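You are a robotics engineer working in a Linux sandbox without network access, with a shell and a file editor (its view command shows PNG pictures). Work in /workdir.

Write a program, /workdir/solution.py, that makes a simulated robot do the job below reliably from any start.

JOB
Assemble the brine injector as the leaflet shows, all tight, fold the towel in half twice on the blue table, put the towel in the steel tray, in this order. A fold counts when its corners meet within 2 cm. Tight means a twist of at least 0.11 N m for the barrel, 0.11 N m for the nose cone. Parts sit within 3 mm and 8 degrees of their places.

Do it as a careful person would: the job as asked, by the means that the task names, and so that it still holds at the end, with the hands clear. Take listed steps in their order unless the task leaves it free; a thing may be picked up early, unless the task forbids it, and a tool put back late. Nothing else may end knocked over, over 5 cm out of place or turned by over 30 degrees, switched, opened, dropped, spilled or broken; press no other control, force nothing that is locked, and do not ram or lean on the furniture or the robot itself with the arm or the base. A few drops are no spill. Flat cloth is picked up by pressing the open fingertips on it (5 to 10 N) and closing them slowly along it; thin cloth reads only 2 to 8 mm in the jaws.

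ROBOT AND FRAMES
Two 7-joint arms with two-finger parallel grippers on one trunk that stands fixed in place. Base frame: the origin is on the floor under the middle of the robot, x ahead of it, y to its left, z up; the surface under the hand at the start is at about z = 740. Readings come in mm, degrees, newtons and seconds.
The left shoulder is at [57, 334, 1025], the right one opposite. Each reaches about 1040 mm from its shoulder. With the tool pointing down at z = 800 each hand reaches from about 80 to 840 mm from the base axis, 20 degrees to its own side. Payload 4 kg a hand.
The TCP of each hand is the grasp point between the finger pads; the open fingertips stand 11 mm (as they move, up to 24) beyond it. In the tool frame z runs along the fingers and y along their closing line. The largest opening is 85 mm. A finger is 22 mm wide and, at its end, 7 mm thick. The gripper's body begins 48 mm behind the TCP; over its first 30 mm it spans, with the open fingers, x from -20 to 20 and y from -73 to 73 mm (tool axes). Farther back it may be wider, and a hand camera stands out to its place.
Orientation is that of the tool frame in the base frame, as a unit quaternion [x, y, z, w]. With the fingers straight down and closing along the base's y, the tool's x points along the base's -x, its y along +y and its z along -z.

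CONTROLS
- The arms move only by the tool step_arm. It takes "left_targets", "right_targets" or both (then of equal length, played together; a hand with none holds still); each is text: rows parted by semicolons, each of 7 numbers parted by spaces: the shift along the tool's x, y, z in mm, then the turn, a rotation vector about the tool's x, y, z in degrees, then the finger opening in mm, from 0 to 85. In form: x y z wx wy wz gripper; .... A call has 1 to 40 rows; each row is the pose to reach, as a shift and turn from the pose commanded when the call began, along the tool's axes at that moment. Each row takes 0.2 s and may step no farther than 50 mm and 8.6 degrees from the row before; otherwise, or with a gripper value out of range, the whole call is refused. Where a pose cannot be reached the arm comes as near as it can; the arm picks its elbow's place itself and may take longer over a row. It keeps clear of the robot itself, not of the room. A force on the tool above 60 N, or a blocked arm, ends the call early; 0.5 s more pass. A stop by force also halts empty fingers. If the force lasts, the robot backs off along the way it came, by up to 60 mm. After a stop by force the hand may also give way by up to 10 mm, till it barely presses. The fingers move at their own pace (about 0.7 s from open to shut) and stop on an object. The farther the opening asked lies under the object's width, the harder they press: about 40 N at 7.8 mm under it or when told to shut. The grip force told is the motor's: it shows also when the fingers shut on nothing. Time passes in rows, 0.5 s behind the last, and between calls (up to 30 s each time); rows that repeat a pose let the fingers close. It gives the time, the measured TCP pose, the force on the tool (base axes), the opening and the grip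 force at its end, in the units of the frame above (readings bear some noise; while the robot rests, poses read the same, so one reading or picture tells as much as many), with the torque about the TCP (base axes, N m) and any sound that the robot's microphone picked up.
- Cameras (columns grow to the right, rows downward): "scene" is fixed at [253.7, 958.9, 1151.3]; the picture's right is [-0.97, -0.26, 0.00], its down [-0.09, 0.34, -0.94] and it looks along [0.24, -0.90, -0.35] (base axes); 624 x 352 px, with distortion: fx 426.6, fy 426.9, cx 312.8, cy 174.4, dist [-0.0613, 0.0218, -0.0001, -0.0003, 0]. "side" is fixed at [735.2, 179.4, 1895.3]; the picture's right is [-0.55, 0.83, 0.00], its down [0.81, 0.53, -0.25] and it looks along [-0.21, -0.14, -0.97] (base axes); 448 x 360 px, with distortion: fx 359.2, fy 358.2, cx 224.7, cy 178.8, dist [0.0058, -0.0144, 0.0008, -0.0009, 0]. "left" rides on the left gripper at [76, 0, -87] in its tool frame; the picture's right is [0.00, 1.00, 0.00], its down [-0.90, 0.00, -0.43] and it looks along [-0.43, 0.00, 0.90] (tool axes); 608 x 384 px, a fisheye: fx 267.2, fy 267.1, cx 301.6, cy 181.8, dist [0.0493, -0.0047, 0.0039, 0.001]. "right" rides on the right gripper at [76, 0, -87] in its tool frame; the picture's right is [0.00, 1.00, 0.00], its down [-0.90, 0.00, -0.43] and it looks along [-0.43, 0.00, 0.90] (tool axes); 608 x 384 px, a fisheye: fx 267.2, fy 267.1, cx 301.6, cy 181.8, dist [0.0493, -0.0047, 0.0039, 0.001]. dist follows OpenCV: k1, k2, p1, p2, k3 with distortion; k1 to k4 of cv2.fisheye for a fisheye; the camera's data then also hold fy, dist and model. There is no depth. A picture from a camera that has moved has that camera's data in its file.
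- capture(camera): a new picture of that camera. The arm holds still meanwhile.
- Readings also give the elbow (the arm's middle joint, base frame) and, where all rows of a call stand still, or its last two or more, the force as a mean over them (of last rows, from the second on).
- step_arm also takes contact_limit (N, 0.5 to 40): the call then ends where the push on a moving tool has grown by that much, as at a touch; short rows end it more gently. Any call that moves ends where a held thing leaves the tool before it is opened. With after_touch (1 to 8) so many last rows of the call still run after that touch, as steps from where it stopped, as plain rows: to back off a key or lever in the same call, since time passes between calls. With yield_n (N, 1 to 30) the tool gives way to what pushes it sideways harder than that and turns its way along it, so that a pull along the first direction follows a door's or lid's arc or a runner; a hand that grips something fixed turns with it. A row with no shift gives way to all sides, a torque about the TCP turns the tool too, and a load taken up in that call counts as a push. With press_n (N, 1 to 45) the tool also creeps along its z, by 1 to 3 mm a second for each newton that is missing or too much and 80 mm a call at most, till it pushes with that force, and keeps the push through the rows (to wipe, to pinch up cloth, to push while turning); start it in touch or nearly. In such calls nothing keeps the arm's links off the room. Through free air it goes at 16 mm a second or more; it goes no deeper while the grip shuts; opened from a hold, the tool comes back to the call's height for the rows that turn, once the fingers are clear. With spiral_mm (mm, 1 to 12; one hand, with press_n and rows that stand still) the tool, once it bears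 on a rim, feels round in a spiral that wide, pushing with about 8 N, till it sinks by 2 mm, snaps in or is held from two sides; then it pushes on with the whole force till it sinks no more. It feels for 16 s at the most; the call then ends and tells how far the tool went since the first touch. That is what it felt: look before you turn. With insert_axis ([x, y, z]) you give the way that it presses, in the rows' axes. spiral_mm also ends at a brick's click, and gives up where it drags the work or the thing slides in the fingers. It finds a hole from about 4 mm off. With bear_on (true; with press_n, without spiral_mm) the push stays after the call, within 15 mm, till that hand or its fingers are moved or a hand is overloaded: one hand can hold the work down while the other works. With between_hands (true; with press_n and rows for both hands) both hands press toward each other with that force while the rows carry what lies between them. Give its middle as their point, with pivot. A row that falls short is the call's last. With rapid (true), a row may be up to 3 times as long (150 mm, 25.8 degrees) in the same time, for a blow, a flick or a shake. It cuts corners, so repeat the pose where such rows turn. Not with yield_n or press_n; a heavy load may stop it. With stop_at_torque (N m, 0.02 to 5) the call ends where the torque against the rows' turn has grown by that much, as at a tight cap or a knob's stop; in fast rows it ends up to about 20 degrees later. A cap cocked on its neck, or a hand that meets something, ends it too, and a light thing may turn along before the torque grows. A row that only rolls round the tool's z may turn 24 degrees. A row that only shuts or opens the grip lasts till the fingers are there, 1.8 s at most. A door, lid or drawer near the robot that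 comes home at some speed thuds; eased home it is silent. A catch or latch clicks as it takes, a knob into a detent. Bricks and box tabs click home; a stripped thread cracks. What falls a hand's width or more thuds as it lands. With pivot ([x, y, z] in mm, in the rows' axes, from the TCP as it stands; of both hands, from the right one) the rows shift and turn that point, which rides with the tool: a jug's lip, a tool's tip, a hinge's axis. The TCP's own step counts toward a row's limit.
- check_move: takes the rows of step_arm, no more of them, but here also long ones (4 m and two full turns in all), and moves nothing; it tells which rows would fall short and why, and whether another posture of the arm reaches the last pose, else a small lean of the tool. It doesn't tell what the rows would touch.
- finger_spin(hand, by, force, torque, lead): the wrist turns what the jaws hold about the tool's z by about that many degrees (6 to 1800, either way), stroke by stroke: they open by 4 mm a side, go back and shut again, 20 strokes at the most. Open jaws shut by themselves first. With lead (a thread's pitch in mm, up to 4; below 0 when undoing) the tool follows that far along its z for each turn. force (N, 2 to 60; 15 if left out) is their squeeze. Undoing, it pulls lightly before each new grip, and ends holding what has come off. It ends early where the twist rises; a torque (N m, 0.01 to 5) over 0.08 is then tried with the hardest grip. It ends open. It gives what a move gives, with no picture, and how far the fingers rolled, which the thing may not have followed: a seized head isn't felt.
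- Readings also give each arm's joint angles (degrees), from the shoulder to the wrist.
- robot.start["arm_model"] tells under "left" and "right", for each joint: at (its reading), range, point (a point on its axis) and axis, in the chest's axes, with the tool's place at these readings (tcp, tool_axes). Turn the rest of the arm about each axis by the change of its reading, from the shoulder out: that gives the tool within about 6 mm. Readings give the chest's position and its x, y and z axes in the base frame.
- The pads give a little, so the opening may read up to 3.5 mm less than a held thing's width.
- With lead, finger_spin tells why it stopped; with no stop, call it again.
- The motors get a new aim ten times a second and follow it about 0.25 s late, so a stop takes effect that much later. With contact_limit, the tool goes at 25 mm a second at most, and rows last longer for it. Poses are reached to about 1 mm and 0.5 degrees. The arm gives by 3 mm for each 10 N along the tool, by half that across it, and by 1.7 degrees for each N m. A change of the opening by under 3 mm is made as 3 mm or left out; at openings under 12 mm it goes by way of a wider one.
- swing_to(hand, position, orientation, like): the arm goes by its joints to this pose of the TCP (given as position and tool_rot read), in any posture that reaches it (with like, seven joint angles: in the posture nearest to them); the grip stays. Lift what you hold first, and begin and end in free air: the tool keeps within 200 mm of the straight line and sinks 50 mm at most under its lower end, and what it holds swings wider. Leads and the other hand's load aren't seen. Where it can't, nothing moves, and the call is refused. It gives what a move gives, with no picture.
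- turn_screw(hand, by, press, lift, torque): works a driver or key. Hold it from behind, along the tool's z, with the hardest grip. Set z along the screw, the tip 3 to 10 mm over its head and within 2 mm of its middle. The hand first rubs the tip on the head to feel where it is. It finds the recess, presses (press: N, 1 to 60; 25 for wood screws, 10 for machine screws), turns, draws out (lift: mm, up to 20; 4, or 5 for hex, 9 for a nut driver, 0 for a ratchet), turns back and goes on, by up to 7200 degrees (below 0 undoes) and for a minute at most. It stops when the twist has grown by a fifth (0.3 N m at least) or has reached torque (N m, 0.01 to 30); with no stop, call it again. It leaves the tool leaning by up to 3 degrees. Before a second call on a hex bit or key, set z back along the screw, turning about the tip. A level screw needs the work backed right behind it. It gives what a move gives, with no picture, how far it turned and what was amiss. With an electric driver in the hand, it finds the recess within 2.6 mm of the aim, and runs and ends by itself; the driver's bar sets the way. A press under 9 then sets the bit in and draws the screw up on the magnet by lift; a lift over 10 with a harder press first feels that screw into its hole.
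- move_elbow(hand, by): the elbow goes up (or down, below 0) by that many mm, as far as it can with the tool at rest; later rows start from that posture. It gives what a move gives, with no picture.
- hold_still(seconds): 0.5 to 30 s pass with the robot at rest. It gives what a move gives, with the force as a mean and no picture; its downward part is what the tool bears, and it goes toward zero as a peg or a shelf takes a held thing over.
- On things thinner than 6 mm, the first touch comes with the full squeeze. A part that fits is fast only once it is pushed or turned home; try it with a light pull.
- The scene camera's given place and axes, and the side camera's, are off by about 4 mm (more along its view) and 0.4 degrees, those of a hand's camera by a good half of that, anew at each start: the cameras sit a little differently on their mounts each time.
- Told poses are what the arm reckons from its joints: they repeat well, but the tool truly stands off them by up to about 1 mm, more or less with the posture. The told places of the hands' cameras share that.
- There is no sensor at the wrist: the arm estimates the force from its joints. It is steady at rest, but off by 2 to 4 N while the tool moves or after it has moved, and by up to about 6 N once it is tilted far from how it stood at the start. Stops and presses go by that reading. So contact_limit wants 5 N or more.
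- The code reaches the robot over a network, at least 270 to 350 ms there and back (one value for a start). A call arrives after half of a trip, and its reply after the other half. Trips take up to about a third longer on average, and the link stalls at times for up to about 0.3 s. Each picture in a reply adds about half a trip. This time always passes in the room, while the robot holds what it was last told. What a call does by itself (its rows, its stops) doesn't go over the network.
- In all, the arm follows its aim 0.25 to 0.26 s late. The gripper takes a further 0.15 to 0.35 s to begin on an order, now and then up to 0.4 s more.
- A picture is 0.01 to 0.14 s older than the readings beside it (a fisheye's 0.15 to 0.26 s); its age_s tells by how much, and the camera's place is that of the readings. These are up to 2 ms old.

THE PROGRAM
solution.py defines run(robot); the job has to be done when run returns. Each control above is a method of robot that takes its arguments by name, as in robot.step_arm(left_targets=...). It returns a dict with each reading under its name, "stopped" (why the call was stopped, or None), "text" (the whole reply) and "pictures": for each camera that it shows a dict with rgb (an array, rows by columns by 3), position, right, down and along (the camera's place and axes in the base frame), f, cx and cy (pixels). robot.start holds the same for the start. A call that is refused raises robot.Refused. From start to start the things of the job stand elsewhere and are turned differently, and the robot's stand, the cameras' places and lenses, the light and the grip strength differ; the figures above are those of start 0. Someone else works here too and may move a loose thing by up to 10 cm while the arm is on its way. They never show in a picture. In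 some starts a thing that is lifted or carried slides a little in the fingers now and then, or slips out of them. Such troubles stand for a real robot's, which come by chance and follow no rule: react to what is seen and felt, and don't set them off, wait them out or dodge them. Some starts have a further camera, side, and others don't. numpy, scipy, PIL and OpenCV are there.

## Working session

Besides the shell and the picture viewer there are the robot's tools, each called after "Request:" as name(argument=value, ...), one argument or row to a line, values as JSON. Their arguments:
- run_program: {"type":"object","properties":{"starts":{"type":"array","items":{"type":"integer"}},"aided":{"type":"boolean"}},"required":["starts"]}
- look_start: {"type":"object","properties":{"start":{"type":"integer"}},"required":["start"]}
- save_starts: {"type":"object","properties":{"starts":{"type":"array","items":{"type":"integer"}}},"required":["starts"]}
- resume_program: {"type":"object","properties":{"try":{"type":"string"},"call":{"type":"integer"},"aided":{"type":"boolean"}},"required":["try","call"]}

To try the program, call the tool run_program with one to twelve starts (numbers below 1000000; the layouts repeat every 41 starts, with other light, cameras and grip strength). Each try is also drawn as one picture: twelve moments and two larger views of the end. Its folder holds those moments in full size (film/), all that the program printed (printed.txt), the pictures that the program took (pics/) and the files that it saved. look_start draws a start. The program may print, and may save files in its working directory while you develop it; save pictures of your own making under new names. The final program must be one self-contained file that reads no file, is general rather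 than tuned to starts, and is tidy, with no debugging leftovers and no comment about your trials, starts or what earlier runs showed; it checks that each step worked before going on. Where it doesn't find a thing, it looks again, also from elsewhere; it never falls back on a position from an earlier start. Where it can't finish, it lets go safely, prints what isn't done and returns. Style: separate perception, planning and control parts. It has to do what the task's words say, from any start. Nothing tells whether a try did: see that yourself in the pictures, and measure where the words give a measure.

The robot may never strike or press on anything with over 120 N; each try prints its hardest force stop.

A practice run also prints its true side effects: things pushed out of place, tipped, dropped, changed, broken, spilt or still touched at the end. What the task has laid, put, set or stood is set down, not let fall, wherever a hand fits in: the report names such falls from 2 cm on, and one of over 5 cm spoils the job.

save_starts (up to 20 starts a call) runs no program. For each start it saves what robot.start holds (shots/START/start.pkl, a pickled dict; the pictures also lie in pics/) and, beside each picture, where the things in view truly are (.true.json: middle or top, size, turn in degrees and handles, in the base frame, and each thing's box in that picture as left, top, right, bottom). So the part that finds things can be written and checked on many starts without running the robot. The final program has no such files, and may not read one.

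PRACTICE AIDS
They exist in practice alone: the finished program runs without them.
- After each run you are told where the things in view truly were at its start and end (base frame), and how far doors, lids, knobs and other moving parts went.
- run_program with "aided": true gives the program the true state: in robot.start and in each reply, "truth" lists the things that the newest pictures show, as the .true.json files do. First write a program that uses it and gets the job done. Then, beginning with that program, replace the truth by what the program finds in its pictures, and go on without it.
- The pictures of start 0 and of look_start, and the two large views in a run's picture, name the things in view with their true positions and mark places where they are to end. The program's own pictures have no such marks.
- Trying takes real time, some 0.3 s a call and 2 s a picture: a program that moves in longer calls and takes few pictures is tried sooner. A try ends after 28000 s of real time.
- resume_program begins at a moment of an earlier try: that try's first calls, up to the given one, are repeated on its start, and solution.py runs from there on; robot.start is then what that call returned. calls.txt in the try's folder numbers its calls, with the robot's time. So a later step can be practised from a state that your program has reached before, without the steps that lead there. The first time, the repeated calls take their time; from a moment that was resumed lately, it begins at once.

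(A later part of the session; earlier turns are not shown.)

```bash
cd /workdir; ls; wc -l src/*.py exp/*.py tools/*.py
```

```text
__pycache__
exp
pics
runs
shots
solution.py
src
start0
tmp
tools
    99 src/a_geom.py
    83 src/b_kin.py
    87 src/c_shapes.py
    95 src/c_things.py
   154 src/d_view.py
   183 src/e_fit.py
    99 src/f_furniture.py
   174 src/g_parts.py
   198 src/h_plan.py
   177 src/h_plan2.py
   103 src/i_control.py
    49 exp/base0.py
    56 exp/dbg.py
    24 exp/e1.py
    45 exp/e2.py
    45 exp/e3.py
    49 exp/e4.py
   164 exp/e5.py
    98 tools/common.py
    37 tools/fake.py
    18 tools/mont.py
    10 tools/moves.py
    10 tools/times.py
    18 tools/truth.py
  2075 total
```

```bash
cd /workdir; cat src/a_geom.py src/b_kin.py src/c_shapes.py src/c_things.py
```

```text
import copy
import dataclasses
import functools
import itertools
import math

import cv2
import numpy as np
from scipy import ndimage, optimize
from scipy.spatial.transform import Rotation

# ---------------------------------------------------------------------------
# Geometry (millimetres and degrees throughout)
# ---------------------------------------------------------------------------

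X, Y, Z = np.eye(3)


def vec(*values):
    return np.array(values, float)


def unit(v):
    v = np.asarray(v, float)
    return v / max(np.linalg.norm(v), 1e-12)


def norm(v):
    return float(np.linalg.norm(v))


def wrap(angle, period=360.0):
    return (angle + period / 2) % period - period / 2


def heading(angle):
    """The level unit vector at this angle from the base's x."""
    return vec(math.cos(math.radians(angle)), math.sin(math.radians(angle)), 0)


def bearing(v):
    return math.degrees(math.atan2(v[1], v[0]))


def turn(axis, angle):
    return Rotation.from_rotvec(unit(axis) * math.radians(angle)).as_matrix()


def rotvec(R):
    return Rotation.from_matrix(R).as_rotvec(degrees=True)


def from_rotvec(w):
    return Rotation.from_rotvec(np.asarray(w, float), degrees=True).as_matrix()


def angle_between(a, b):
    return math.degrees(math.acos(np.clip(unit(a) @ unit(b), -1, 1)))


def align(a, b):
    """The least rotation that takes direction a to direction b."""
    axis = np.cross(unit(a), unit(b))
    return np.eye(3) if norm(axis) < 1e-9 else turn(axis, angle_between(a, b))


def down(yaw=0.0, pitch=0.0):
    """Tool orientation: fingers down, the camera looking towards yaw; pitch swings the fingers that way."""
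    return turn(Z, yaw) @ turn(Y, -pitch) @ np.diag([-1.0, 1.0, -1.0])


class Pose:
    def __init__(self, p, R=None):
        self.p = np.array(p, float)
        self.R = np.eye(3) if R is None else np.array(R, float)

    def __matmul__(self, other):
        if isinstance(other, Pose):
            return Pose(self.p + self.R @ other.p, self.R @ other.R)
        return np.asarray(other, float) @ self.R.T + self.p

    def inverse(self):
        return Pose(-self.R.T @ self.p, self.R.T)

    def shifted(self, shift):
        return Pose(self.p + shift, self.R)

    def turned(self, R, about=None):
        about = self.p if about is None else about
        return Pose(about + R @ (self.p - about), R @ self.R)

    def towards(self, other, share):
        w = rotvec(self.R.T @ other.R)
        return Pose(self.p + share * (other.p - self.p), self.R @ from_rotvec(share * w))

    def gap(self, other):
        """Distance and angle to another pose."""
        return norm(other.p - self.p), norm(rotvec(self.R.T @ other.R))


def turns(axes, angles):
    """Rotation matrices for arrays of unit axes and angles."""
    return Rotation.from_rotvec(axes * np.asarray(angles, float)[..., None], degrees=True).as_matrix()


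def signed_angles(a, b, axis):
    return np.degrees(np.arctan2((np.cross(a, b) * axis).sum(-1), (a * b).sum(-1)))


def units(v):
    return v / np.maximum(np.linalg.norm(v, axis=-1, keepdims=True), 1e-9)


class Kinematics:
    """One arm: shoulder, elbow and wrist, with the elbow free to swivel."""

    SWIVELS = np.arange(-100.0, 101.0, 5.0)

    def __init__(self, start, name):
        model = start["arm_model"][name]
        chest = Pose(start["chest position"], Rotation.from_matrix(np.array(start["chest axes"]).T).as_matrix())
        self.at = np.array(model["at"], float)
        self.limits = np.array(model["range"], float)
        self.points = chest @ model["point"]
        self.axes = units(np.array(model["axis"], float) @ chest.R.T)
        self.tool = chest @ Pose(model["tcp"], Rotation.from_matrix(np.array(model["tool_axes"]).T).as_matrix())
        shoulder, elbow, wrist = self.points[[1, 3, 5]]
        self.shoulder = vec(*self.points[0, :2], shoulder[2])
        self.outward = np.sign(shoulder[1])
        self.upper, self.fore, self.hand = norm(elbow - shoulder), norm(wrist - elbow), norm(self.tool.p - wrist)
        links = [Z, unit(elbow - shoulder), unit(wrist - elbow), self.tool.R[:, 2]]
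        self.senses = np.ones(7)
        self.senses[::2] = [np.sign(self.axes[2 * i] @ links[i]) for i in range(4)]
        self.senses[1::2] = [np.sign(self.axes[2 * i + 1] @ np.cross(links[i], links[i + 1])) for i in range(3)]
        self.zero = np.zeros(7)
        self.zero = self.at - self._angles(*(v[None] for v in links[1:3]), self.tool.R[None], 1.0)[0]

    def _angles(self, upper, fore, R, flip):
        """Joint angles from the directions of the links."""
        hand = R[..., 2] + 0 * fore
        hinges = [units(np.cross(Z, upper)), units(np.cross(upper, fore)), flip * units(np.cross(fore, hand))]
        angles = [signed_angles(Y, hinges[0], Z), signed_angles(Z, upper, hinges[0]),
                  signed_angles(hinges[0], hinges[1], upper), signed_angles(upper, fore, hinges[1]),
                  signed_angles(hinges[1], hinges[2], fore), signed_angles(fore, hand, hinges[2]),
                  signed_angles(hinges[2], R[..., 1], hand)]
        return wrap(np.stack(angles, -1) * self.senses + self.zero)

    def forward(self, joints):
        """Tool positions, tool orientations and the (shoulder, elbow, wrist) points for rows of joint angles."""
        joints = np.atleast_2d(joints)
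        R, p = np.tile(np.eye(3), (len(joints), 1, 1)), np.zeros((len(joints), 3))
        skeleton = []
        for i in range(7):
            if i % 2:
                skeleton.append(R @ self.points[i] + p)
            step = turns(self.axes[i], joints[:, i] - self.at[i])
            p = p + np.einsum("nij,nj->ni", R, self.points[i] - step @ self.points[i])
            R = R @ step
        return R @ self.tool.p + p, R @ self.tool.R, np.stack(skeleton, 1)

    def postures(self, poses):
        """For each pose, the joint angles of all swivels and both wrist flips, and what each costs (inf: no such)."""
        R = np.array([pose.R for pose in poses])[:, None]
        reach = np.array([pose.p for pose in poses]) - self.hand * R[:, 0, :, 2] - self.shoulder
        span = np.linalg.norm(reach, axis=-1, keepdims=True)
        along = reach / span
        aside = units(np.cross(Z, along))
        above = np.cross(along, aside)
        lead = (self.upper ** 2 - self.fore ** 2 + span ** 2) / (2 * span)
        radius = np.sqrt(np.maximum(self.upper ** 2 - lead ** 2, 1.0))
        swivel = np.radians(self.SWIVELS)[None, :, None]
        elbow = (lead * along)[:, None] + radius[:, None] * (
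            np.cos(swivel) * above[:, None] + np.sin(swivel) * self.outward * aside[:, None])
        upper, fore = units(elbow), units(reach[:, None] - elbow)
        joints = np.concatenate([self._angles(upper, fore, R, flip) for flip in (1.0, -1.0)], 1)
        room = np.minimum(joints - self.limits[:, 0], self.limits[:, 1] - joints)
        cost = (np.maximum(1 - (room - 3) / vec(25, 20, 25, 25, 35, 14, 25), 0) ** 2).sum(-1) * 3
        cost += ((np.tile(self.SWIVELS, 2) - 15) / 45) ** 2
        cost += 3 * np.maximum(1 - np.abs(joints[..., 5]) / 30, 0) ** 2 + 0.7 * (joints[..., 5] < 0)
        cost += 2 * np.maximum(1 - joints[..., 1] / 15, 0) ** 2
        cost[(room.min(-1) < 3) | (span > self.upper + self.fore - 4)] = np.inf
        return joints, cost


def spaced(low, high, step):
    """Evenly spaced values from low to high, at most a step apart."""
    return np.linspace(low, high, int(math.ceil(abs(high - low) / step)) + 1)


def lattice(*axes):
    return np.stack(np.meshgrid(*axes, indexing="ij"), -1).reshape(-1, len(axes)).astype(float)


class Box:
    colour = None

    def __init__(self, low, high):
        self.low, self.high = np.minimum(low, high).astype(float), np.maximum(low, high).astype(float)
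        self.vertices = lattice(*zip(self.low, self.high))
        self.skin = lattice(*np.linspace(self.low, self.high, 5).T)

    def distance(self, points):
        q = np.abs(points - (self.low + self.high) / 2) - (self.high - self.low) / 2
        return np.linalg.norm(np.maximum(q, 0), axis=-1) + np.minimum(q.max(-1), 0)

    def samples(self, step):
        return lattice(*(spaced(low, high, step) for low, high in zip(self.low, self.high)))


class Lathe:
    """A convex solid of revolution about z, given by (radius, height) rings."""

    CIRCLE = np.array([heading(a) for a in np.arange(0, 360, 7.5)])

    def __init__(self, *rings, at=(0.0, 0.0), colour=None):
        self.colour = colour
        self.radii, self.heights = np.array(rings, float).T
        self.at = vec(*at, 0)
        self.vertices = self.skin = np.concatenate([self.at + r * self.CIRCLE + z * Z for r, z in rings])

    def distance(self, points):
        q = points - self.at
        radial = np.hypot(q[..., 0], q[..., 1]) - np.interp(q[..., 2], self.heights, self.radii)
        axial = np.maximum(self.heights[0] - q[..., 2], q[..., 2] - self.heights[-1])
        return np.hypot(np.maximum(radial, 0), np.maximum(axial, 0)) + np.minimum(np.maximum(radial, axial), 0)

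    def samples(self, step):
        return np.concatenate([self.at + np.interp(z, self.heights, self.radii) * self.CIRCLE[::6] + z * Z
                               for z in spaced(self.heights[0], self.heights[-1], step)])


class Shape:
    """A union of convex pieces."""

    def __init__(self, *pieces):
        self.pieces = pieces
        self.vertices = np.concatenate([piece.vertices for piece in pieces])
        low, high = self.vertices.min(0), self.vertices.max(0)
        self.middle, self.height = (low + high) / 2, high[2]
        self.extent = np.linalg.norm(self.vertices - self.middle, axis=1).max()

    def distance(self, points):
        return np.min([piece.distance(points) for piece in self.pieces], axis=0)

    def samples(self, step=10.0):
        return np.concatenate([piece.samples(step) for piece in self.pieces])


class Body:
    """A shape at a pose. With play (three mm, three degrees, in the axes of frame) a fit may correct the pose."""

    def __init__(self, shape, pose, play=(0,) * 6, frame=None, colour=None):
        self.shape, self.pose, self.colour = shape, pose, colour
        self.play = np.array(play, float)
        self.frame = frame or Pose(pose @ shape.middle)

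    @property
    def middle(self):
        return self.pose @ self.shape.middle

    @property
    def axis(self):
        return self.pose.R[:, 2]

    def distance(self, points):
        return self.shape.distance(self.pose.inverse() @ points)

    def at(self, pose, play=(0,) * 6, frame=None):
        return Body(self.shape, pose, play, frame, self.colour)


# ---------------------------------------------------------------------------
# The hand and the things of the job. Parts are given upright, as assembled, with z = 0 at their lower end.
# ---------------------------------------------------------------------------

TABLE_Z = 740.0
CAMERA = Pose(vec(76, 0, -87), turn(Y, -25.73) @ turn(Z, 90))


def fingertip(opening):
    """How far the fingertips stand beyond the TCP."""
    return math.sqrt(57.15 ** 2 - (opening / 2 - 5.4) ** 2) - 32.5


def hand_shape(opening):
    """The parts of a hand that can hide things from a camera."""
    half, tip = opening / 2, fingertip(opening)
    sides = [box for s in (-1, 1) for box in (
        Box((-11.5, s * half, tip - 38), (11.5, s * (half + 7.5), tip + 0.5)),
        Box((-9.5, s * half, tip - 38), (9.5, s * (half + 13), tip - 6)),
        Box((-19, s * half, tip - 62), (19, s * (half + 34), tip - 35)))]
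    return Shape(*sides, Box((-20, -45, -100), (20, 45, -47)), Lathe((45, -310), (40, -100)),
                 Box((62, -20, -118), (100, 20, -92)))


def on_table(x, y, yaw=0.0):
    return Pose(vec(x, y, TABLE_Z), turn(Z, yaw))


TABLE = Body(Shape(Box((-1500, -1500, -200), (1500, 1500, 0))), on_table(0, 0))
TABLE_TOP = Shape(Box((-350, -625, -1), (350, 625, 0)))
STAND = Shape(Box((-70, -55, 0), (40, 55, 12)),
              *(Box((8.6 * i, 22 * j, 12), (16.1 * i, 42 * j, 82.5)) for i in (-1, 1) for j in (-1, 1)),
              *(Box((-8.6, 29 * j, 12), (8.6, 42 * j, 22)) for j in (-1, 1)), Lathe((3.2, 12), (3.2, 20), at=(-52, 0)))
BOARD = Shape(Box((-155, -60, 0), (155, 60, 10)))
TRAY = Shape(Box((-127, -107, 0), (127, 107, 25)))
LEAFLET_LEAN = turn(Y, -63)
LEAFLET = Shape(Box((0, -212, -4), (298, 212, 2)))


@dataclasses.dataclass(frozen=True)
class Grip:
    """A stretch along a part's z that the pads may hold."""

    low: float
    high: float
    width: float
    wing: float = 0.0  # how far out along the part's y it lies; there the pads close along x only


@dataclasses.dataclass(eq=False)
class Part:
    name: str
    colour: str
    pieces: tuple
    grips: tuple
    seat: float  # height of its lower end over the table, once assembled
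    entry: float  # the same, where it first meets what takes it
    joint: str = "loose"  # or "push", "screw"
    place: float = 0.0  # along the stand's x
    slide: float = 0.0  # the last of its way, where no hand fits in
    bore: float = 0.0  # radius of a blind hole in the lower end
    either_way_up: bool = False
    wings: bool = False  # it has a side, along its y, that has to line up with the forks

    def __post_init__(self):
        self.shape = Shape(*self.pieces)

    def at(self, pose, play=(0,) * 6, frame=None):
        return Body(self.shape, pose, play, frame, self.colour)


PLUNGER = Part("plunger", "black", (Box((-8, -28, 0), (8, 28, 16)), Lathe((4, 16), (4, 119), colour="steel")),
               (Grip(70, 119, 8),), seat=12, entry=83, wings=True)
COLLAR = Part("dose collar", "purple", (Lathe((10.5, 0), (10.5, 14)),),
              (Grip(0, 14, 21),), seat=28, entry=131, slide=26, either_way_up=True)
SPRING = Part("return spring", "steel", (Lathe((6.3, 0), (6.3, 28)),),
              (Grip(0, 28, 13.5),), seat=42, entry=131, slide=6, either_way_up=True)
CAP = Part("winged cap", "red", (Lathe((18, 0), (18, 7)), Lathe((13.3, 7), (13.3, 15)),
                                 Box((-7.5, 18, 0), (7.5, 40, 15)), Box((-7.5, -18, 0), (7.5, -40, 15))),
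           (Grip(0, 7, 36), Grip(0, 15, 15, 31), Grip(0, 15, 15, -31)), seat=70, entry=131, wings=True)
PISTON = Part("piston", "yellow", (Lathe((13, 0), (13, 16.5), (10, 19)),),
              (Grip(0, 16.5, 26),), seat=119, entry=131, joint="push", bore=4)
BARREL = Part("barrel", "steel", (Lathe((16.5, 0), (16.5, 80)),),
              (Grip(0, 80, 33),), seat=77, entry=138, joint="screw", either_way_up=True)
CONE = Part("nose cone", "green", (Lathe((20.5, 0), (20.5, 15.5), (4.5, 23)), Lathe((3.6, 23), (3.6, 32))),
            (Grip(0, 15.5, 41),), seat=145, entry=157, joint="screw")
NEEDLE = Part("needle", "brass", (Lathe((7, 0), (7, 17.5), (3, 20)), Lathe((1.9, 20), (1.9, 62), colour="steel")),
              (Grip(0, 17.5, 14),), seat=169, entry=177, joint="push")
GUARD = Part("needle guard", "orange", (Lathe((7, 0), (7, 51.5), (6, 53)),),
             (Grip(0, 51.5, 14),), seat=183, entry=231, joint="push", bore=4)
NOZZLE = Part("wide nozzle", "black", (Lathe((7.5, 0), (7.5, 20)), Lathe((3.5, 20), (3.5, 40))),
              (Grip(0, 20, 15), Grip(23, 40, 7)), seat=12, entry=20, joint="push", place=-52)
PARTS = (PLUNGER, COLLAR, SPRING, CAP, PISTON, BARREL, CONE, NEEDLE, GUARD, NOZZLE)
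```

```bash
cd /workdir; cat src/d_view.py src/e_fit.py src/f_furniture.py
```

```text
# ---------------------------------------------------------------------------
# Perception: pictures and colours
# ---------------------------------------------------------------------------

TABLE_BLUE = vec(0.55, 0.665, 0.82)


def over(value, level, width):
    """A soft step from 0 to 1 around the level."""
    return np.clip(0.5 + (value - level) / (2 * width), 0, 1)


def under(value, level, width):
    return 1 - over(value, level, width)


def hue_within(u, v, low, high, strength):
    """Tints whose direction in the plane of u and v lies between two angles, and that are at least so strong."""
    off = np.abs(wrap(np.degrees(np.arctan2(v, u)) - (low + high) / 2))
    return under(off, (high - low) / 2, 6) * over(np.hypot(u, v), strength, 0.3 * strength)


# u = log(red / green), v = log(blue / green), light = 1 for white.
COLOURS = {
    "blue": lambda u, v, light: hue_within(u, v, 105, 160, 0.15) * over(light, 0.22, 0.06),
    "wood": lambda u, v, light: hue_within(u, v, -80, -35, 0.14) * under(np.hypot(u, v), 0.52, 0.1),
    "white": lambda u, v, light: under(np.hypot(u, v), 0.15, 0.06) * over(light, 0.55, 0.15),
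    "purple": lambda u, v, light: hue_within(u, v, 30, 100, 0.3) * over(light, 0.11, 0.05),
    "red": lambda u, v, light: hue_within(u, v, -22, 24, 0.36) * over(light, 0.12, 0.05),
    "orange": lambda u, v, light: hue_within(u, v, -59, -26, 0.52) * over(light, 0.2, 0.06),
    "yellow": lambda u, v, light: hue_within(u, v, -102, -69, 0.56) * over(light, 0.22, 0.08),
    "brass": lambda u, v, light: hue_within(u, v, -90, -58, 0.56) * over(light, 0.12, 0.05),
    "green": lambda u, v, light: hue_within(u, v, -178, -108, 0.22) * over(light, 0.13, 0.05),
    "black": lambda u, v, light: under(light, 0.46, 0.1) * under(np.hypot(u, v), 0.18, 0.06),
    "steel": lambda u, v, light: under(np.hypot(u, v), 0.16, 0.06) * over(light, 0.25, 0.15),
}
GREYS = ("white", "black", "steel")


def disc(radius):
    return cv2.getStructuringElement(cv2.MORPH_ELLIPSE, (2 * radius + 1,) * 2)


class View:
    """A picture with its camera."""

    def __init__(self, picture, table_colour=None):
        self.hiding = []
        self.rgb = np.ascontiguousarray(picture["rgb"]).astype(np.uint8)
        axes = np.array([picture["right"], picture["down"], picture["along"]], float).T
        self.pose = Pose(picture["position"], Rotation.from_matrix(axes).as_matrix())
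        self.focal = vec(picture["f"], picture.get("fy", picture["f"]))
        self.centre = vec(picture["cx"], picture["cy"])
        self.dist = np.array(picture.get("dist", np.zeros(5)), float)
        self.fisheye = picture.get("model") == "fisheye"
        self.table_colour = self._table_colour(table_colour)
        self.colours = self.rgb.astype(np.float32) * np.float32(TABLE_BLUE / self.table_colour)
        smooth = cv2.GaussianBlur(self.colours, (0, 0), 0.8)
        self.light = smooth.mean(2)
        self.tint = np.log((smooth[..., ::2] + 0.02) / (smooth[..., 1:2] + 0.02))
        self.shades = cv2.GaussianBlur(self.colours, (0, 0), 0.5) @ np.float32(
            [[45, 150, 60], [45, -150, 60], [45, 0, -120]])
        self._likeness = {}

    def _table_colour(self, known):
        """The table's colour in this picture; it sets the white balance and the brightness."""
        pixels = cv2.blur(self.rgb, (5, 5))[::4, ::4].reshape(-1, 3) + 1.0
        pixels = pixels[pixels[:, 1] > 50]
        tints = np.log(pixels[:, ::2] / pixels[:, 1:2])
        if known is not None:
            near = np.linalg.norm(tints - np.log(known[::2] / known[1]), axis=1) < 0.09
            return known * np.median(pixels[near, 1]) / known[1] if near.sum() > 600 else known
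        blueness = tints[:, 1] - tints[:, 0]
        mode = np.median(tints[blueness > np.percentile(blueness, 80)], axis=0)
        for _ in range(5):
            near = np.linalg.norm(tints - mode, axis=1) < 0.1
            mode = tints[near].mean(0)
        return np.median(pixels[near], axis=0)

    def likeness(self, colour):
        """For each pixel, how much it looks like this colour (0 to 1)."""
        if colour not in self._likeness:
            self._likeness[colour] = np.float32(COLOURS[colour](self.tint[..., 0], self.tint[..., 1], self.light))
        return self._likeness[colour]

    def silhouette(self, bodies, grow=0):
        """A mask of the pixels that these bodies cover."""
        mask = np.zeros(self.light.shape, np.uint8)
        for body in bodies:
            for piece in body.shape.pieces:
                points = body.pose @ (piece.vertices if body.shape.extent < 70 else piece.skin)
                points = points[units(points - self.pose.p) @ self.pose.R[:, 2] > 0.15]
                if len(points) > 2:
                    cv2.fillConvexPoly(mask, cv2.convexHull(np.int32(16 * self.project(points))), 1, shift=4)
        return (cv2.dilate(mask, disc(grow)) if grow else mask) > 0

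    def without(self, *bodies):
        """This view with whatever these bodies cover left out."""
        view = copy.copy(self)
        view.hiding, view.open_to_view = [*self.hiding, *bodies], self.open_to_view & ~self.silhouette(bodies, 3)
        return view

    def open_to_view(self):
        """A mask of the pixels that show the room rather than a hand."""
        pixels = np.stack(np.meshgrid(*map(np.arange, self.light.shape[::-1])), -1)
        return self.shows(pixels) & ~self.silhouette(self.hiding, 4)

    def edges(self):
        """How plain an edge is (0 to 1) at each pixel, for six directions across it."""
        dx, dy = (cv2.Sobel(self.shades, cv2.CV_32F, *order, ksize=3) / 4 for order in ((1, 0), (0, 1)))
        slopes = [np.linalg.norm(c * dx + s * dy, axis=-1) for c, s, _ in np.float32([heading(a) for a in range(0, 180, 30)])]
        return np.array([cv2.GaussianBlur(np.clip((slopes[i] - 0.7 * slopes[i - 3] - 3) / 12, 0, 1), (0, 0), 0.9)
                         for i in range(6)])

    def shows(self, pixels):
        """Which of these pixels lie in the picture."""
        inside = ((pixels > 3) & (pixels < np.array(self.rgb.shape[1::-1]) - 4)).all(-1)
        return inside & (np.linalg.norm(pixels - self.centre, axis=-1) < 0.47 * self.rgb.shape[1] + 999 * (not self.fisheye))

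    def project(self, points):
        """Pixels of points given in the base frame."""
        q = (np.asarray(points, float) - self.pose.p) @ self.pose.R
        k = self.dist
        if self.fisheye:
            r = np.maximum(np.hypot(q[..., 0], q[..., 1]), 1e-9)
            t = np.arctan2(r, q[..., 2])
            t2 = t * t
            xy = q[..., :2] * (t * (1 + t2 * (k[0] + t2 * (k[1] + t2 * (k[2] + t2 * k[3])))) / r)[..., None]
        else:
            xy = np.clip(q[..., :2] / np.maximum(q[..., 2:], 1e-6), -1.6, 1.6)
            r2 = (xy ** 2).sum(-1, keepdims=True)
            xy = xy * (1 + r2 * (k[0] + r2 * k[1]))
        return xy * self.focal + self.centre

    def rays(self, pixels):
        """Unit directions in the base frame through these pixels."""
        xy = (np.asarray(pixels, float) - self.centre) / self.focal
        rd = np.maximum(np.hypot(xy[..., 0], xy[..., 1]), 1e-9)
        k, t = self.dist, rd.copy()
        for _ in range(10):
            t2 = t * t
            t = rd / (1 + t2 * (k[0] + t2 * (k[1] + (t2 * (k[2] + t2 * k[3]) if self.fisheye else 0))))
        t = t if self.fisheye else np.arctan(t)
        q = np.concatenate([xy * (np.sin(t) / rd)[..., None], np.cos(t)[..., None]], -1)
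        return q @ self.pose.R.T

    def on_level(self, pixels, z):
        """Where the rays through these pixels meet the height z."""
        d = self.rays(pixels)
        return self.pose.p + d * ((z - self.pose.p[2]) / np.minimum(d[..., 2:], -1e-3))


def hull_sides(flat):
    """Indices of a flat point set's convex hull, and each side's outward normal and offset."""
    order = cv2.convexHull(flat.astype(np.float32), returnPoints=False)[:, 0]
    sides = np.roll(flat[order], -1, axis=0) - flat[order]
    normals = units(sides[:, ::-1] * [1, -1])
    return order, normals, (normals * flat[order]).sum(1)


def outline(shape, pose, eye, hiding=(), spacing=1.3):
    """Points on a shape's silhouette as seen from the eye, the direction out of the shape at each, and whose piece."""
    towards = pose @ shape.middle - eye
    depth = norm(towards)
    frame = align(Z, towards)

    def flatten(points):
        q = (points - eye) @ frame
        return depth * q[:, :2] / np.maximum(q[:, 2:], 5.0)

    corners = [pose @ piece.vertices for piece in shape.pieces]
    hulls = [hull_sides(flatten(c)) for c in corners]
    points, outwards, owners = [], [], []
    for i, (vertices, (order, normals, _)) in enumerate(zip(corners, hulls)):
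        ring = vertices[np.append(order, order[0])]
        run = np.append(0, np.cumsum(np.linalg.norm(np.diff(flatten(ring), axis=0), axis=1)))
        stops = np.arange(spacing / 2, run[-1], spacing)
        found = np.stack([np.interp(stops, run, ring[:, k]) for k in range(3)], 1)
        out = normals[np.searchsorted(run, stops) - 1]
        probe = flatten(found) + 0.8 * out
        keep = np.ones(len(found), bool)
        for j, (_, other, offsets) in enumerate(hulls):
            if j != i:
                keep &= (probe @ other.T - offsets).max(1) > 0
        points.append(found[keep])
        outwards.append(out[keep] @ frame[:, :2].T)
        owners.append(np.full(keep.sum(), i))
    points, outwards, owners = map(np.concatenate, (points, outwards, owners))
    seen = ~hidden(points + outwards, eye, hiding) & ~hidden(points - outwards, eye, hiding)
    return points[seen], outwards[seen], owners[seen]


def hidden(points, eye, bodies):
    """Which points lie behind one of these bodies."""
    result = np.zeros(len(points), bool)
    ranges = np.linalg.norm(points - eye, axis=1)
    rays = (points - eye) / ranges[:, None]
    for body in bodies:
        inverse = body.pose.inverse()
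        start, local = inverse @ eye, rays @ body.pose.R
        for piece in body.shape.pieces:
            middle = piece.vertices.mean(0)
            size = np.linalg.norm(piece.vertices - middle, axis=1).max()
            along = local @ (middle - start)
            near = ~result & (norm(middle - start) ** 2 - along ** 2 < size ** 2) & (along - size < ranges)
            if near.any():
                steps = along[near, None] + np.linspace(-size, size, int(min(size, 40)) + 4)
                inside = piece.distance(start + local[near, None] * steps[..., None]) < 0.3
                result[near] = (inside & (steps > 10) & (steps < ranges[near, None] - 2.5)).any(1)
    return result


def sample(image, pixels):
    pixels = pixels.astype(np.float32)
    return cv2.remap(image, pixels[..., 0], pixels[..., 1], cv2.INTER_LINEAR, borderMode=cv2.BORDER_REPLICATE)


class Sighting:
    """A body in a view. The view's pose may be corrected through a mount."""

    STEP = 0.5

    def __init__(self, view, body, mount=None, hiding=(), spacing=1.3, weight=1.0):
        self.view, self.body, self.mount = view, body, mount
        self.hiding, self.spacing, self.weight = hiding, spacing, weight
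        self.support = 0.0

    @property
    def camera(self):
        return self.view.pose @ self.mount.pose if self.mount else self.view.pose

    def project(self, points):
        return self.view.project((self.view.pose @ self.camera.inverse()) @ points)

    def measure(self, reach):
        """Look for the edge within reach (pixels) of each point of the predicted outline."""
        pose = self.body.pose
        points, outwards, owners = outline(self.body.shape, pose, self.camera.p, self.hiding, self.spacing)
        pixels = self.project(points)
        seen = self.view.shows(pixels)
        points, outwards, owners, pixels = points[seen], outwards[seen], owners[seen], pixels[seen]
        self.local, self.pixels = pose.inverse() @ points, pixels
        if not len(points):
            self.normals, self.edges, self.trust = pixels, pixels, np.zeros(0)
            return
        along = units(self.project(points + 0.1 * units(np.cross(outwards, points - self.camera.p))) - pixels)
        normals = along[:, ::-1] * [1, -1]
        normals *= np.sign(((self.project(points + 0.1 * outwards) - pixels) * normals).sum(1))[:, None]
        offsets = np.arange(-reach - 2, reach + 2.01, self.STEP)
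        line = pixels[:, None] + normals[:, None] * offsets[:, None]
        profile = sum(sample(self.view.shades, line + k * along[:, None]) for k in (-1, 0, 1)) / 3
        strength = np.linalg.norm(profile[:, 4:] - profile[:, :-4], axis=-1)
        score = np.minimum(strength, 30 + 0.2 * strength)[:, 2:-2]
        for i, piece in enumerate(self.body.shape.pieces):
            colour = piece.colour or self.body.colour
            if colour and (owners == i).any():
                belongs = sample(self.view.likeness(colour), line[owners == i])
                score[owners == i] *= (0.3 if colour in GREYS else 0.1) + np.clip(belongs[:, :-8] - belongs[:, 8:], 0, 1)
        peaks = (strength[:, 2:-2] >= strength[:, 1:-3]) & (strength[:, 2:-2] >= strength[:, 3:-1])
        score = score * peaks * np.exp(-0.5 * (offsets[4:-4] / reach) ** 2)
        rows, best = np.arange(len(points)), score.argmax(1)
        before, at, after = (strength[rows, best + k] for k in (1, 2, 3))
        shift = np.clip(0.5 * (before - after) / np.minimum(before - 2 * at + after, -1e-3), -1, 1)
        self.normals = normals
        self.edges = pixels + normals * (offsets[4:-4][best] + shift * self.STEP)[:, None]
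        self.trust = np.clip((score[rows, best] - 2) / 10, 0, 1)

    def linearise(self):
        """Edge errors in pixels, the points, and how a shift of each changes its error."""
        points = self.body.pose @ self.local
        pixels = self.project(points)
        slope = np.stack([((self.project(points + 0.1 * e) - pixels) * self.normals).sum(1) * 10 for e in (X, Y, Z)], 1)
        return ((pixels - self.edges) * self.normals).sum(1), points, slope


def twist_rows(points, slope, frame):
    slope = slope @ frame.R
    return np.hstack([slope, np.radians(np.cross(frame.inverse() @ points, slope))])


def fit(sightings, reaches=(6, 4, 2.5, 2, 1.5)):
    """Move the bodies and mounts, within their play, till their outlines lie on the edges in the pictures.

    Each sighting's support becomes the share of its outline that is borne out."""
    free = list({id(b): b for s in sightings for b in (s.body, s.mount) if b is not None and b.play.any()}.values())
    slots = {id(b): slice(6 * i, 6 * i + 6) for i, b in enumerate(free)}
    stiffness = 1 / np.maximum(np.concatenate([b.play for b in free] or [[]]), 1e-4) ** 2
    origins, state = [b.pose for b in free], np.zeros(6 * len(free))
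    for reach in reaches:
        for s in sightings:
            s.measure(reach)
        for _ in range(3 if free else 0):
            normal, gradient = np.diag(stiffness), stiffness * state
            for s in sightings:
                errors, points, slope = s.linearise()
                rows = np.zeros((len(errors), len(state)))
                if id(s.body) in slots:
                    rows[:, slots[id(s.body)]] = twist_rows(points, slope, s.body.frame)
                if id(s.mount) in slots:
                    rows[:, slots[id(s.mount)]] = -twist_rows(points, slope, s.view.pose @ s.mount.frame)
                weights = s.weight * s.trust / (1 + (errors / (0.35 * reach)) ** 2) ** 2
                normal, gradient = normal + rows.T @ (rows * weights[:, None]), gradient + rows.T @ (weights * errors)
            state = state - np.linalg.solve(normal, gradient)
            for body, origin in zip(free, origins):
                step = state[slots[id(body)]]
                body.pose = body.frame @ Pose(step[:3], from_rotvec(step[3:])) @ body.frame.inverse() @ origin
    for s in sightings:
        errors = s.linearise()[0]
        s.support = float((s.trust * np.exp(-0.5 * errors ** 2)).sum() / max(len(errors), 12))
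    return float(np.average([s.support for s in sightings], weights=[len(s.trust) + 1 for s in sightings]))



def loose_mount(shift, turn_by=0.0):
    """Stands for the error in a camera's pose."""
    return Body(None, Pose(np.zeros(3)), (shift,) * 3 + (turn_by,) * 3, frame=Pose(np.zeros(3)))


def camera_mount(views, opening):
    """The correction of a hand camera's told pose, from where it sees the pads of its own fingers."""
    half, tip = opening / 2, fingertip(opening) - 2.3
    pads = Shape(*(box for s in (-1, 1) for box in (Box((-11, s * half, tip - 37), (11, s * (half + 6.6), tip)),
                                                    Box((-8.9, s * (half + 5), tip - 37), (8.9, s * (half + 12.3), tip - 8)))))
    links = Shape(*(Box((-18, s * (half - 3), tip - 68), (18, s * (half + 35), tip - 31)) for s in (-1, 1)))
    best = None
    for depth in (0, -5, 5):
        mount = loose_mount(3.0)
        mount.pose = Pose(depth * Z)
        hands = [view.pose @ CAMERA.inverse() for view in views]
        support = fit([Sighting(view, Body(pads, hand), mount, [Body(links, hand)]) for view, hand in zip(views, hands)],
                      (12, 8, 5, 3, 2, 1.5))
        if best is None or support > best[0]:
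            best = support, mount.pose
    return best[1]


# ---------------------------------------------------------------------------
# Perception: the large things
# ---------------------------------------------------------------------------

class TopView:
    """The pictures' values laid out on a level grid over the work place; NaN where no picture shows it."""

    LOW, HIGH = vec(0, -950), vec(1300, 950)

    def __init__(self, views, values, z=TABLE_Z, step=4.0):
        self.step = step
        self.points = np.stack(np.meshgrid(*(np.arange(a, b, step) for a, b in zip(self.LOW, self.HIGH)), [z],
                                           indexing="ij"), -1)[:, :, 0]
        total, weights = 0, 0
        for view in views:
            pixels = view.project(self.points)
            weight = (sample(np.float32(view.open_to_view), pixels) > 0.9) * view.shows(pixels) / (
                (self.points - view.pose.p) ** 2).sum(-1) ** 2
            total, weights = total + weight * sample(values(view), pixels), weights + weight
        self.values = np.where(weights > 0, total / np.maximum(weights, 1e-30), np.nan)

    def at(self, points):
        cells = np.clip(np.rint((points[..., :2] - self.LOW) / self.step), 0, np.array(self.values.shape) - 1).astype(int)
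        return self.values[cells[..., 0], cells[..., 1]]


def frame_points(low, high, z, count=5):
    """Points along the sides of a level rectangle."""
    grid = lattice(*np.linspace(low, high, count).T, [z])
    return grid[(np.isclose(grid[:, :2], low) | np.isclose(grid[:, :2], high)).any(1)]


def locate(views, marks, yaws):
    """The pose on the table at which each (colour, points, sign) of the marks best agrees with the pictures."""
    layers = [(TopView(views, lambda view: sign * (2 * view.likeness(colour) - 1), TABLE_Z + z), points[points[:, 2] == z],
               len(points)) for colour, points, sign in marks for z in np.unique(points[:, 2])]

    def best(spots, yaws):
        scores = np.array([sum(np.nansum(top.at(spots[:, None] + points @ turn(Z, yaw).T), 1) / count
                               for top, points, count in layers) for yaw in yaws]) / len(marks)
        i, j = np.unravel_index(scores.argmax(), scores.shape)
        return spots[j], yaws[i], scores[i, j]

    spot, yaw, _ = best(lattice(np.arange(250, 1050, 12), np.arange(-700, 700, 12), [0]), yaws)
    for reach in (24, 8):
        spot, yaw, score = best(spot + lattice(*[np.linspace(-reach, reach, 13)] * 2, [0]), yaw + np.linspace(-reach, reach, 9) / 4)
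    return on_table(*spot[:2], yaw), score


def locate_slab(views, colour, low, high, z, yaws):
    """A rectangular thing that lies on the blue table."""
    low, high = vec(*low), vec(*high)
    inside = np.concatenate([frame_points(low + 7, high - 7, z, 7), frame_points(low + 25, high - 25, z, 4)])
    return locate(views, [(colour, inside, 1), ("blue", inside, -1), (colour, frame_points(low - 9, high + 9, z, 7), -1),
                          ("blue", frame_points(low - 14, high + 14, z, 7), 1)], yaws)


def locate_table(views):
    half = vec(350, 625)
    return locate(views, [("blue", frame_points(8 - half, half - 8, 0, 15), 1),
                          ("blue", frame_points(-8 - half, half + 8, 0, 15), -1)], np.arange(-8, 9, 2))


def locate_leaflet(views):
    sheet = lattice([8, 30, 80, 140], np.linspace(-200, 200, 11), [0])
    beside = np.concatenate([lattice([-12], np.linspace(-200, 200, 11), [0]), lattice([10, 30, 50], (-222, 222), [0])])
    sheet, beside = (np.round(points @ LEAFLET_LEAN.T) for points in (sheet, beside))
    return locate(views, [("white", sheet, 1), ("blue", sheet, -1), ("blue", beside * [1, 1, 0] + np.maximum(beside, 0) * Z, 1)],
                  np.arange(-45, 46, 5))


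def refine(body, views, play, hiding=(), reaches=(7, 5, 3, 2)):
    """The body moved on to its outline in the pictures, and how well they bear it out."""
    body = body.at(body.pose, play)
    support = fit([Sighting(view, body, hiding=[*view.hiding, *hiding], spacing=max(1.3, body.shape.extent / 30))
                   for view in views], reaches)
    return body.at(body.pose), support


def find_stand(views, hiding=()):
    plate, score = locate_slab(views, "white", (-55, -55), (55, 55), 12, np.arange(-45, 45, 9))
    options = [Body(STAND, plate @ Pose(np.zeros(3), turn(Z, yaw)) @ Pose(15 * X), colour="white") for yaw in (0, 90, 180, 270)]
    return max((refine(body, views, (8, 8, 0, 0, 0, 5), hiding) for body in options), key=lambda found: found[1])[0], score


def find_furniture(views):
    """The large things by name, each with the score of its match."""
    table, score = locate_table(views)
    found = {"table top": (refine(Body(TABLE_TOP, table, colour="blue"), views, (15, 15, 0, 0, 0, 2))[0], score)}
    board, score = locate_slab(views, "wood", (-155, -60), (155, 60), 10, np.arange(-90, 90, 5))
    found["board"] = refine(Body(BOARD, board, colour="wood"), views, (8, 8, 0, 0, 0, 3))[0], score
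    tray, score = locate_slab(views, "white", (-127, -107), (127, 107), 20, np.arange(-90, 90, 6))
    found["tray"] = refine(Body(TRAY, tray, colour="steel"), views, (8, 8, 0, 0, 0, 3))[0], score
    leaflet, score = locate_leaflet([view.without(found["tray"][0]) for view in views])
    found["leaflet"] = Body(LEAFLET, leaflet @ Pose(np.zeros(3), LEAFLET_LEAN)), score
    found["stand"] = find_stand([view.without(found["tray"][0], found["leaflet"][0]) for view in views])
    return found
```

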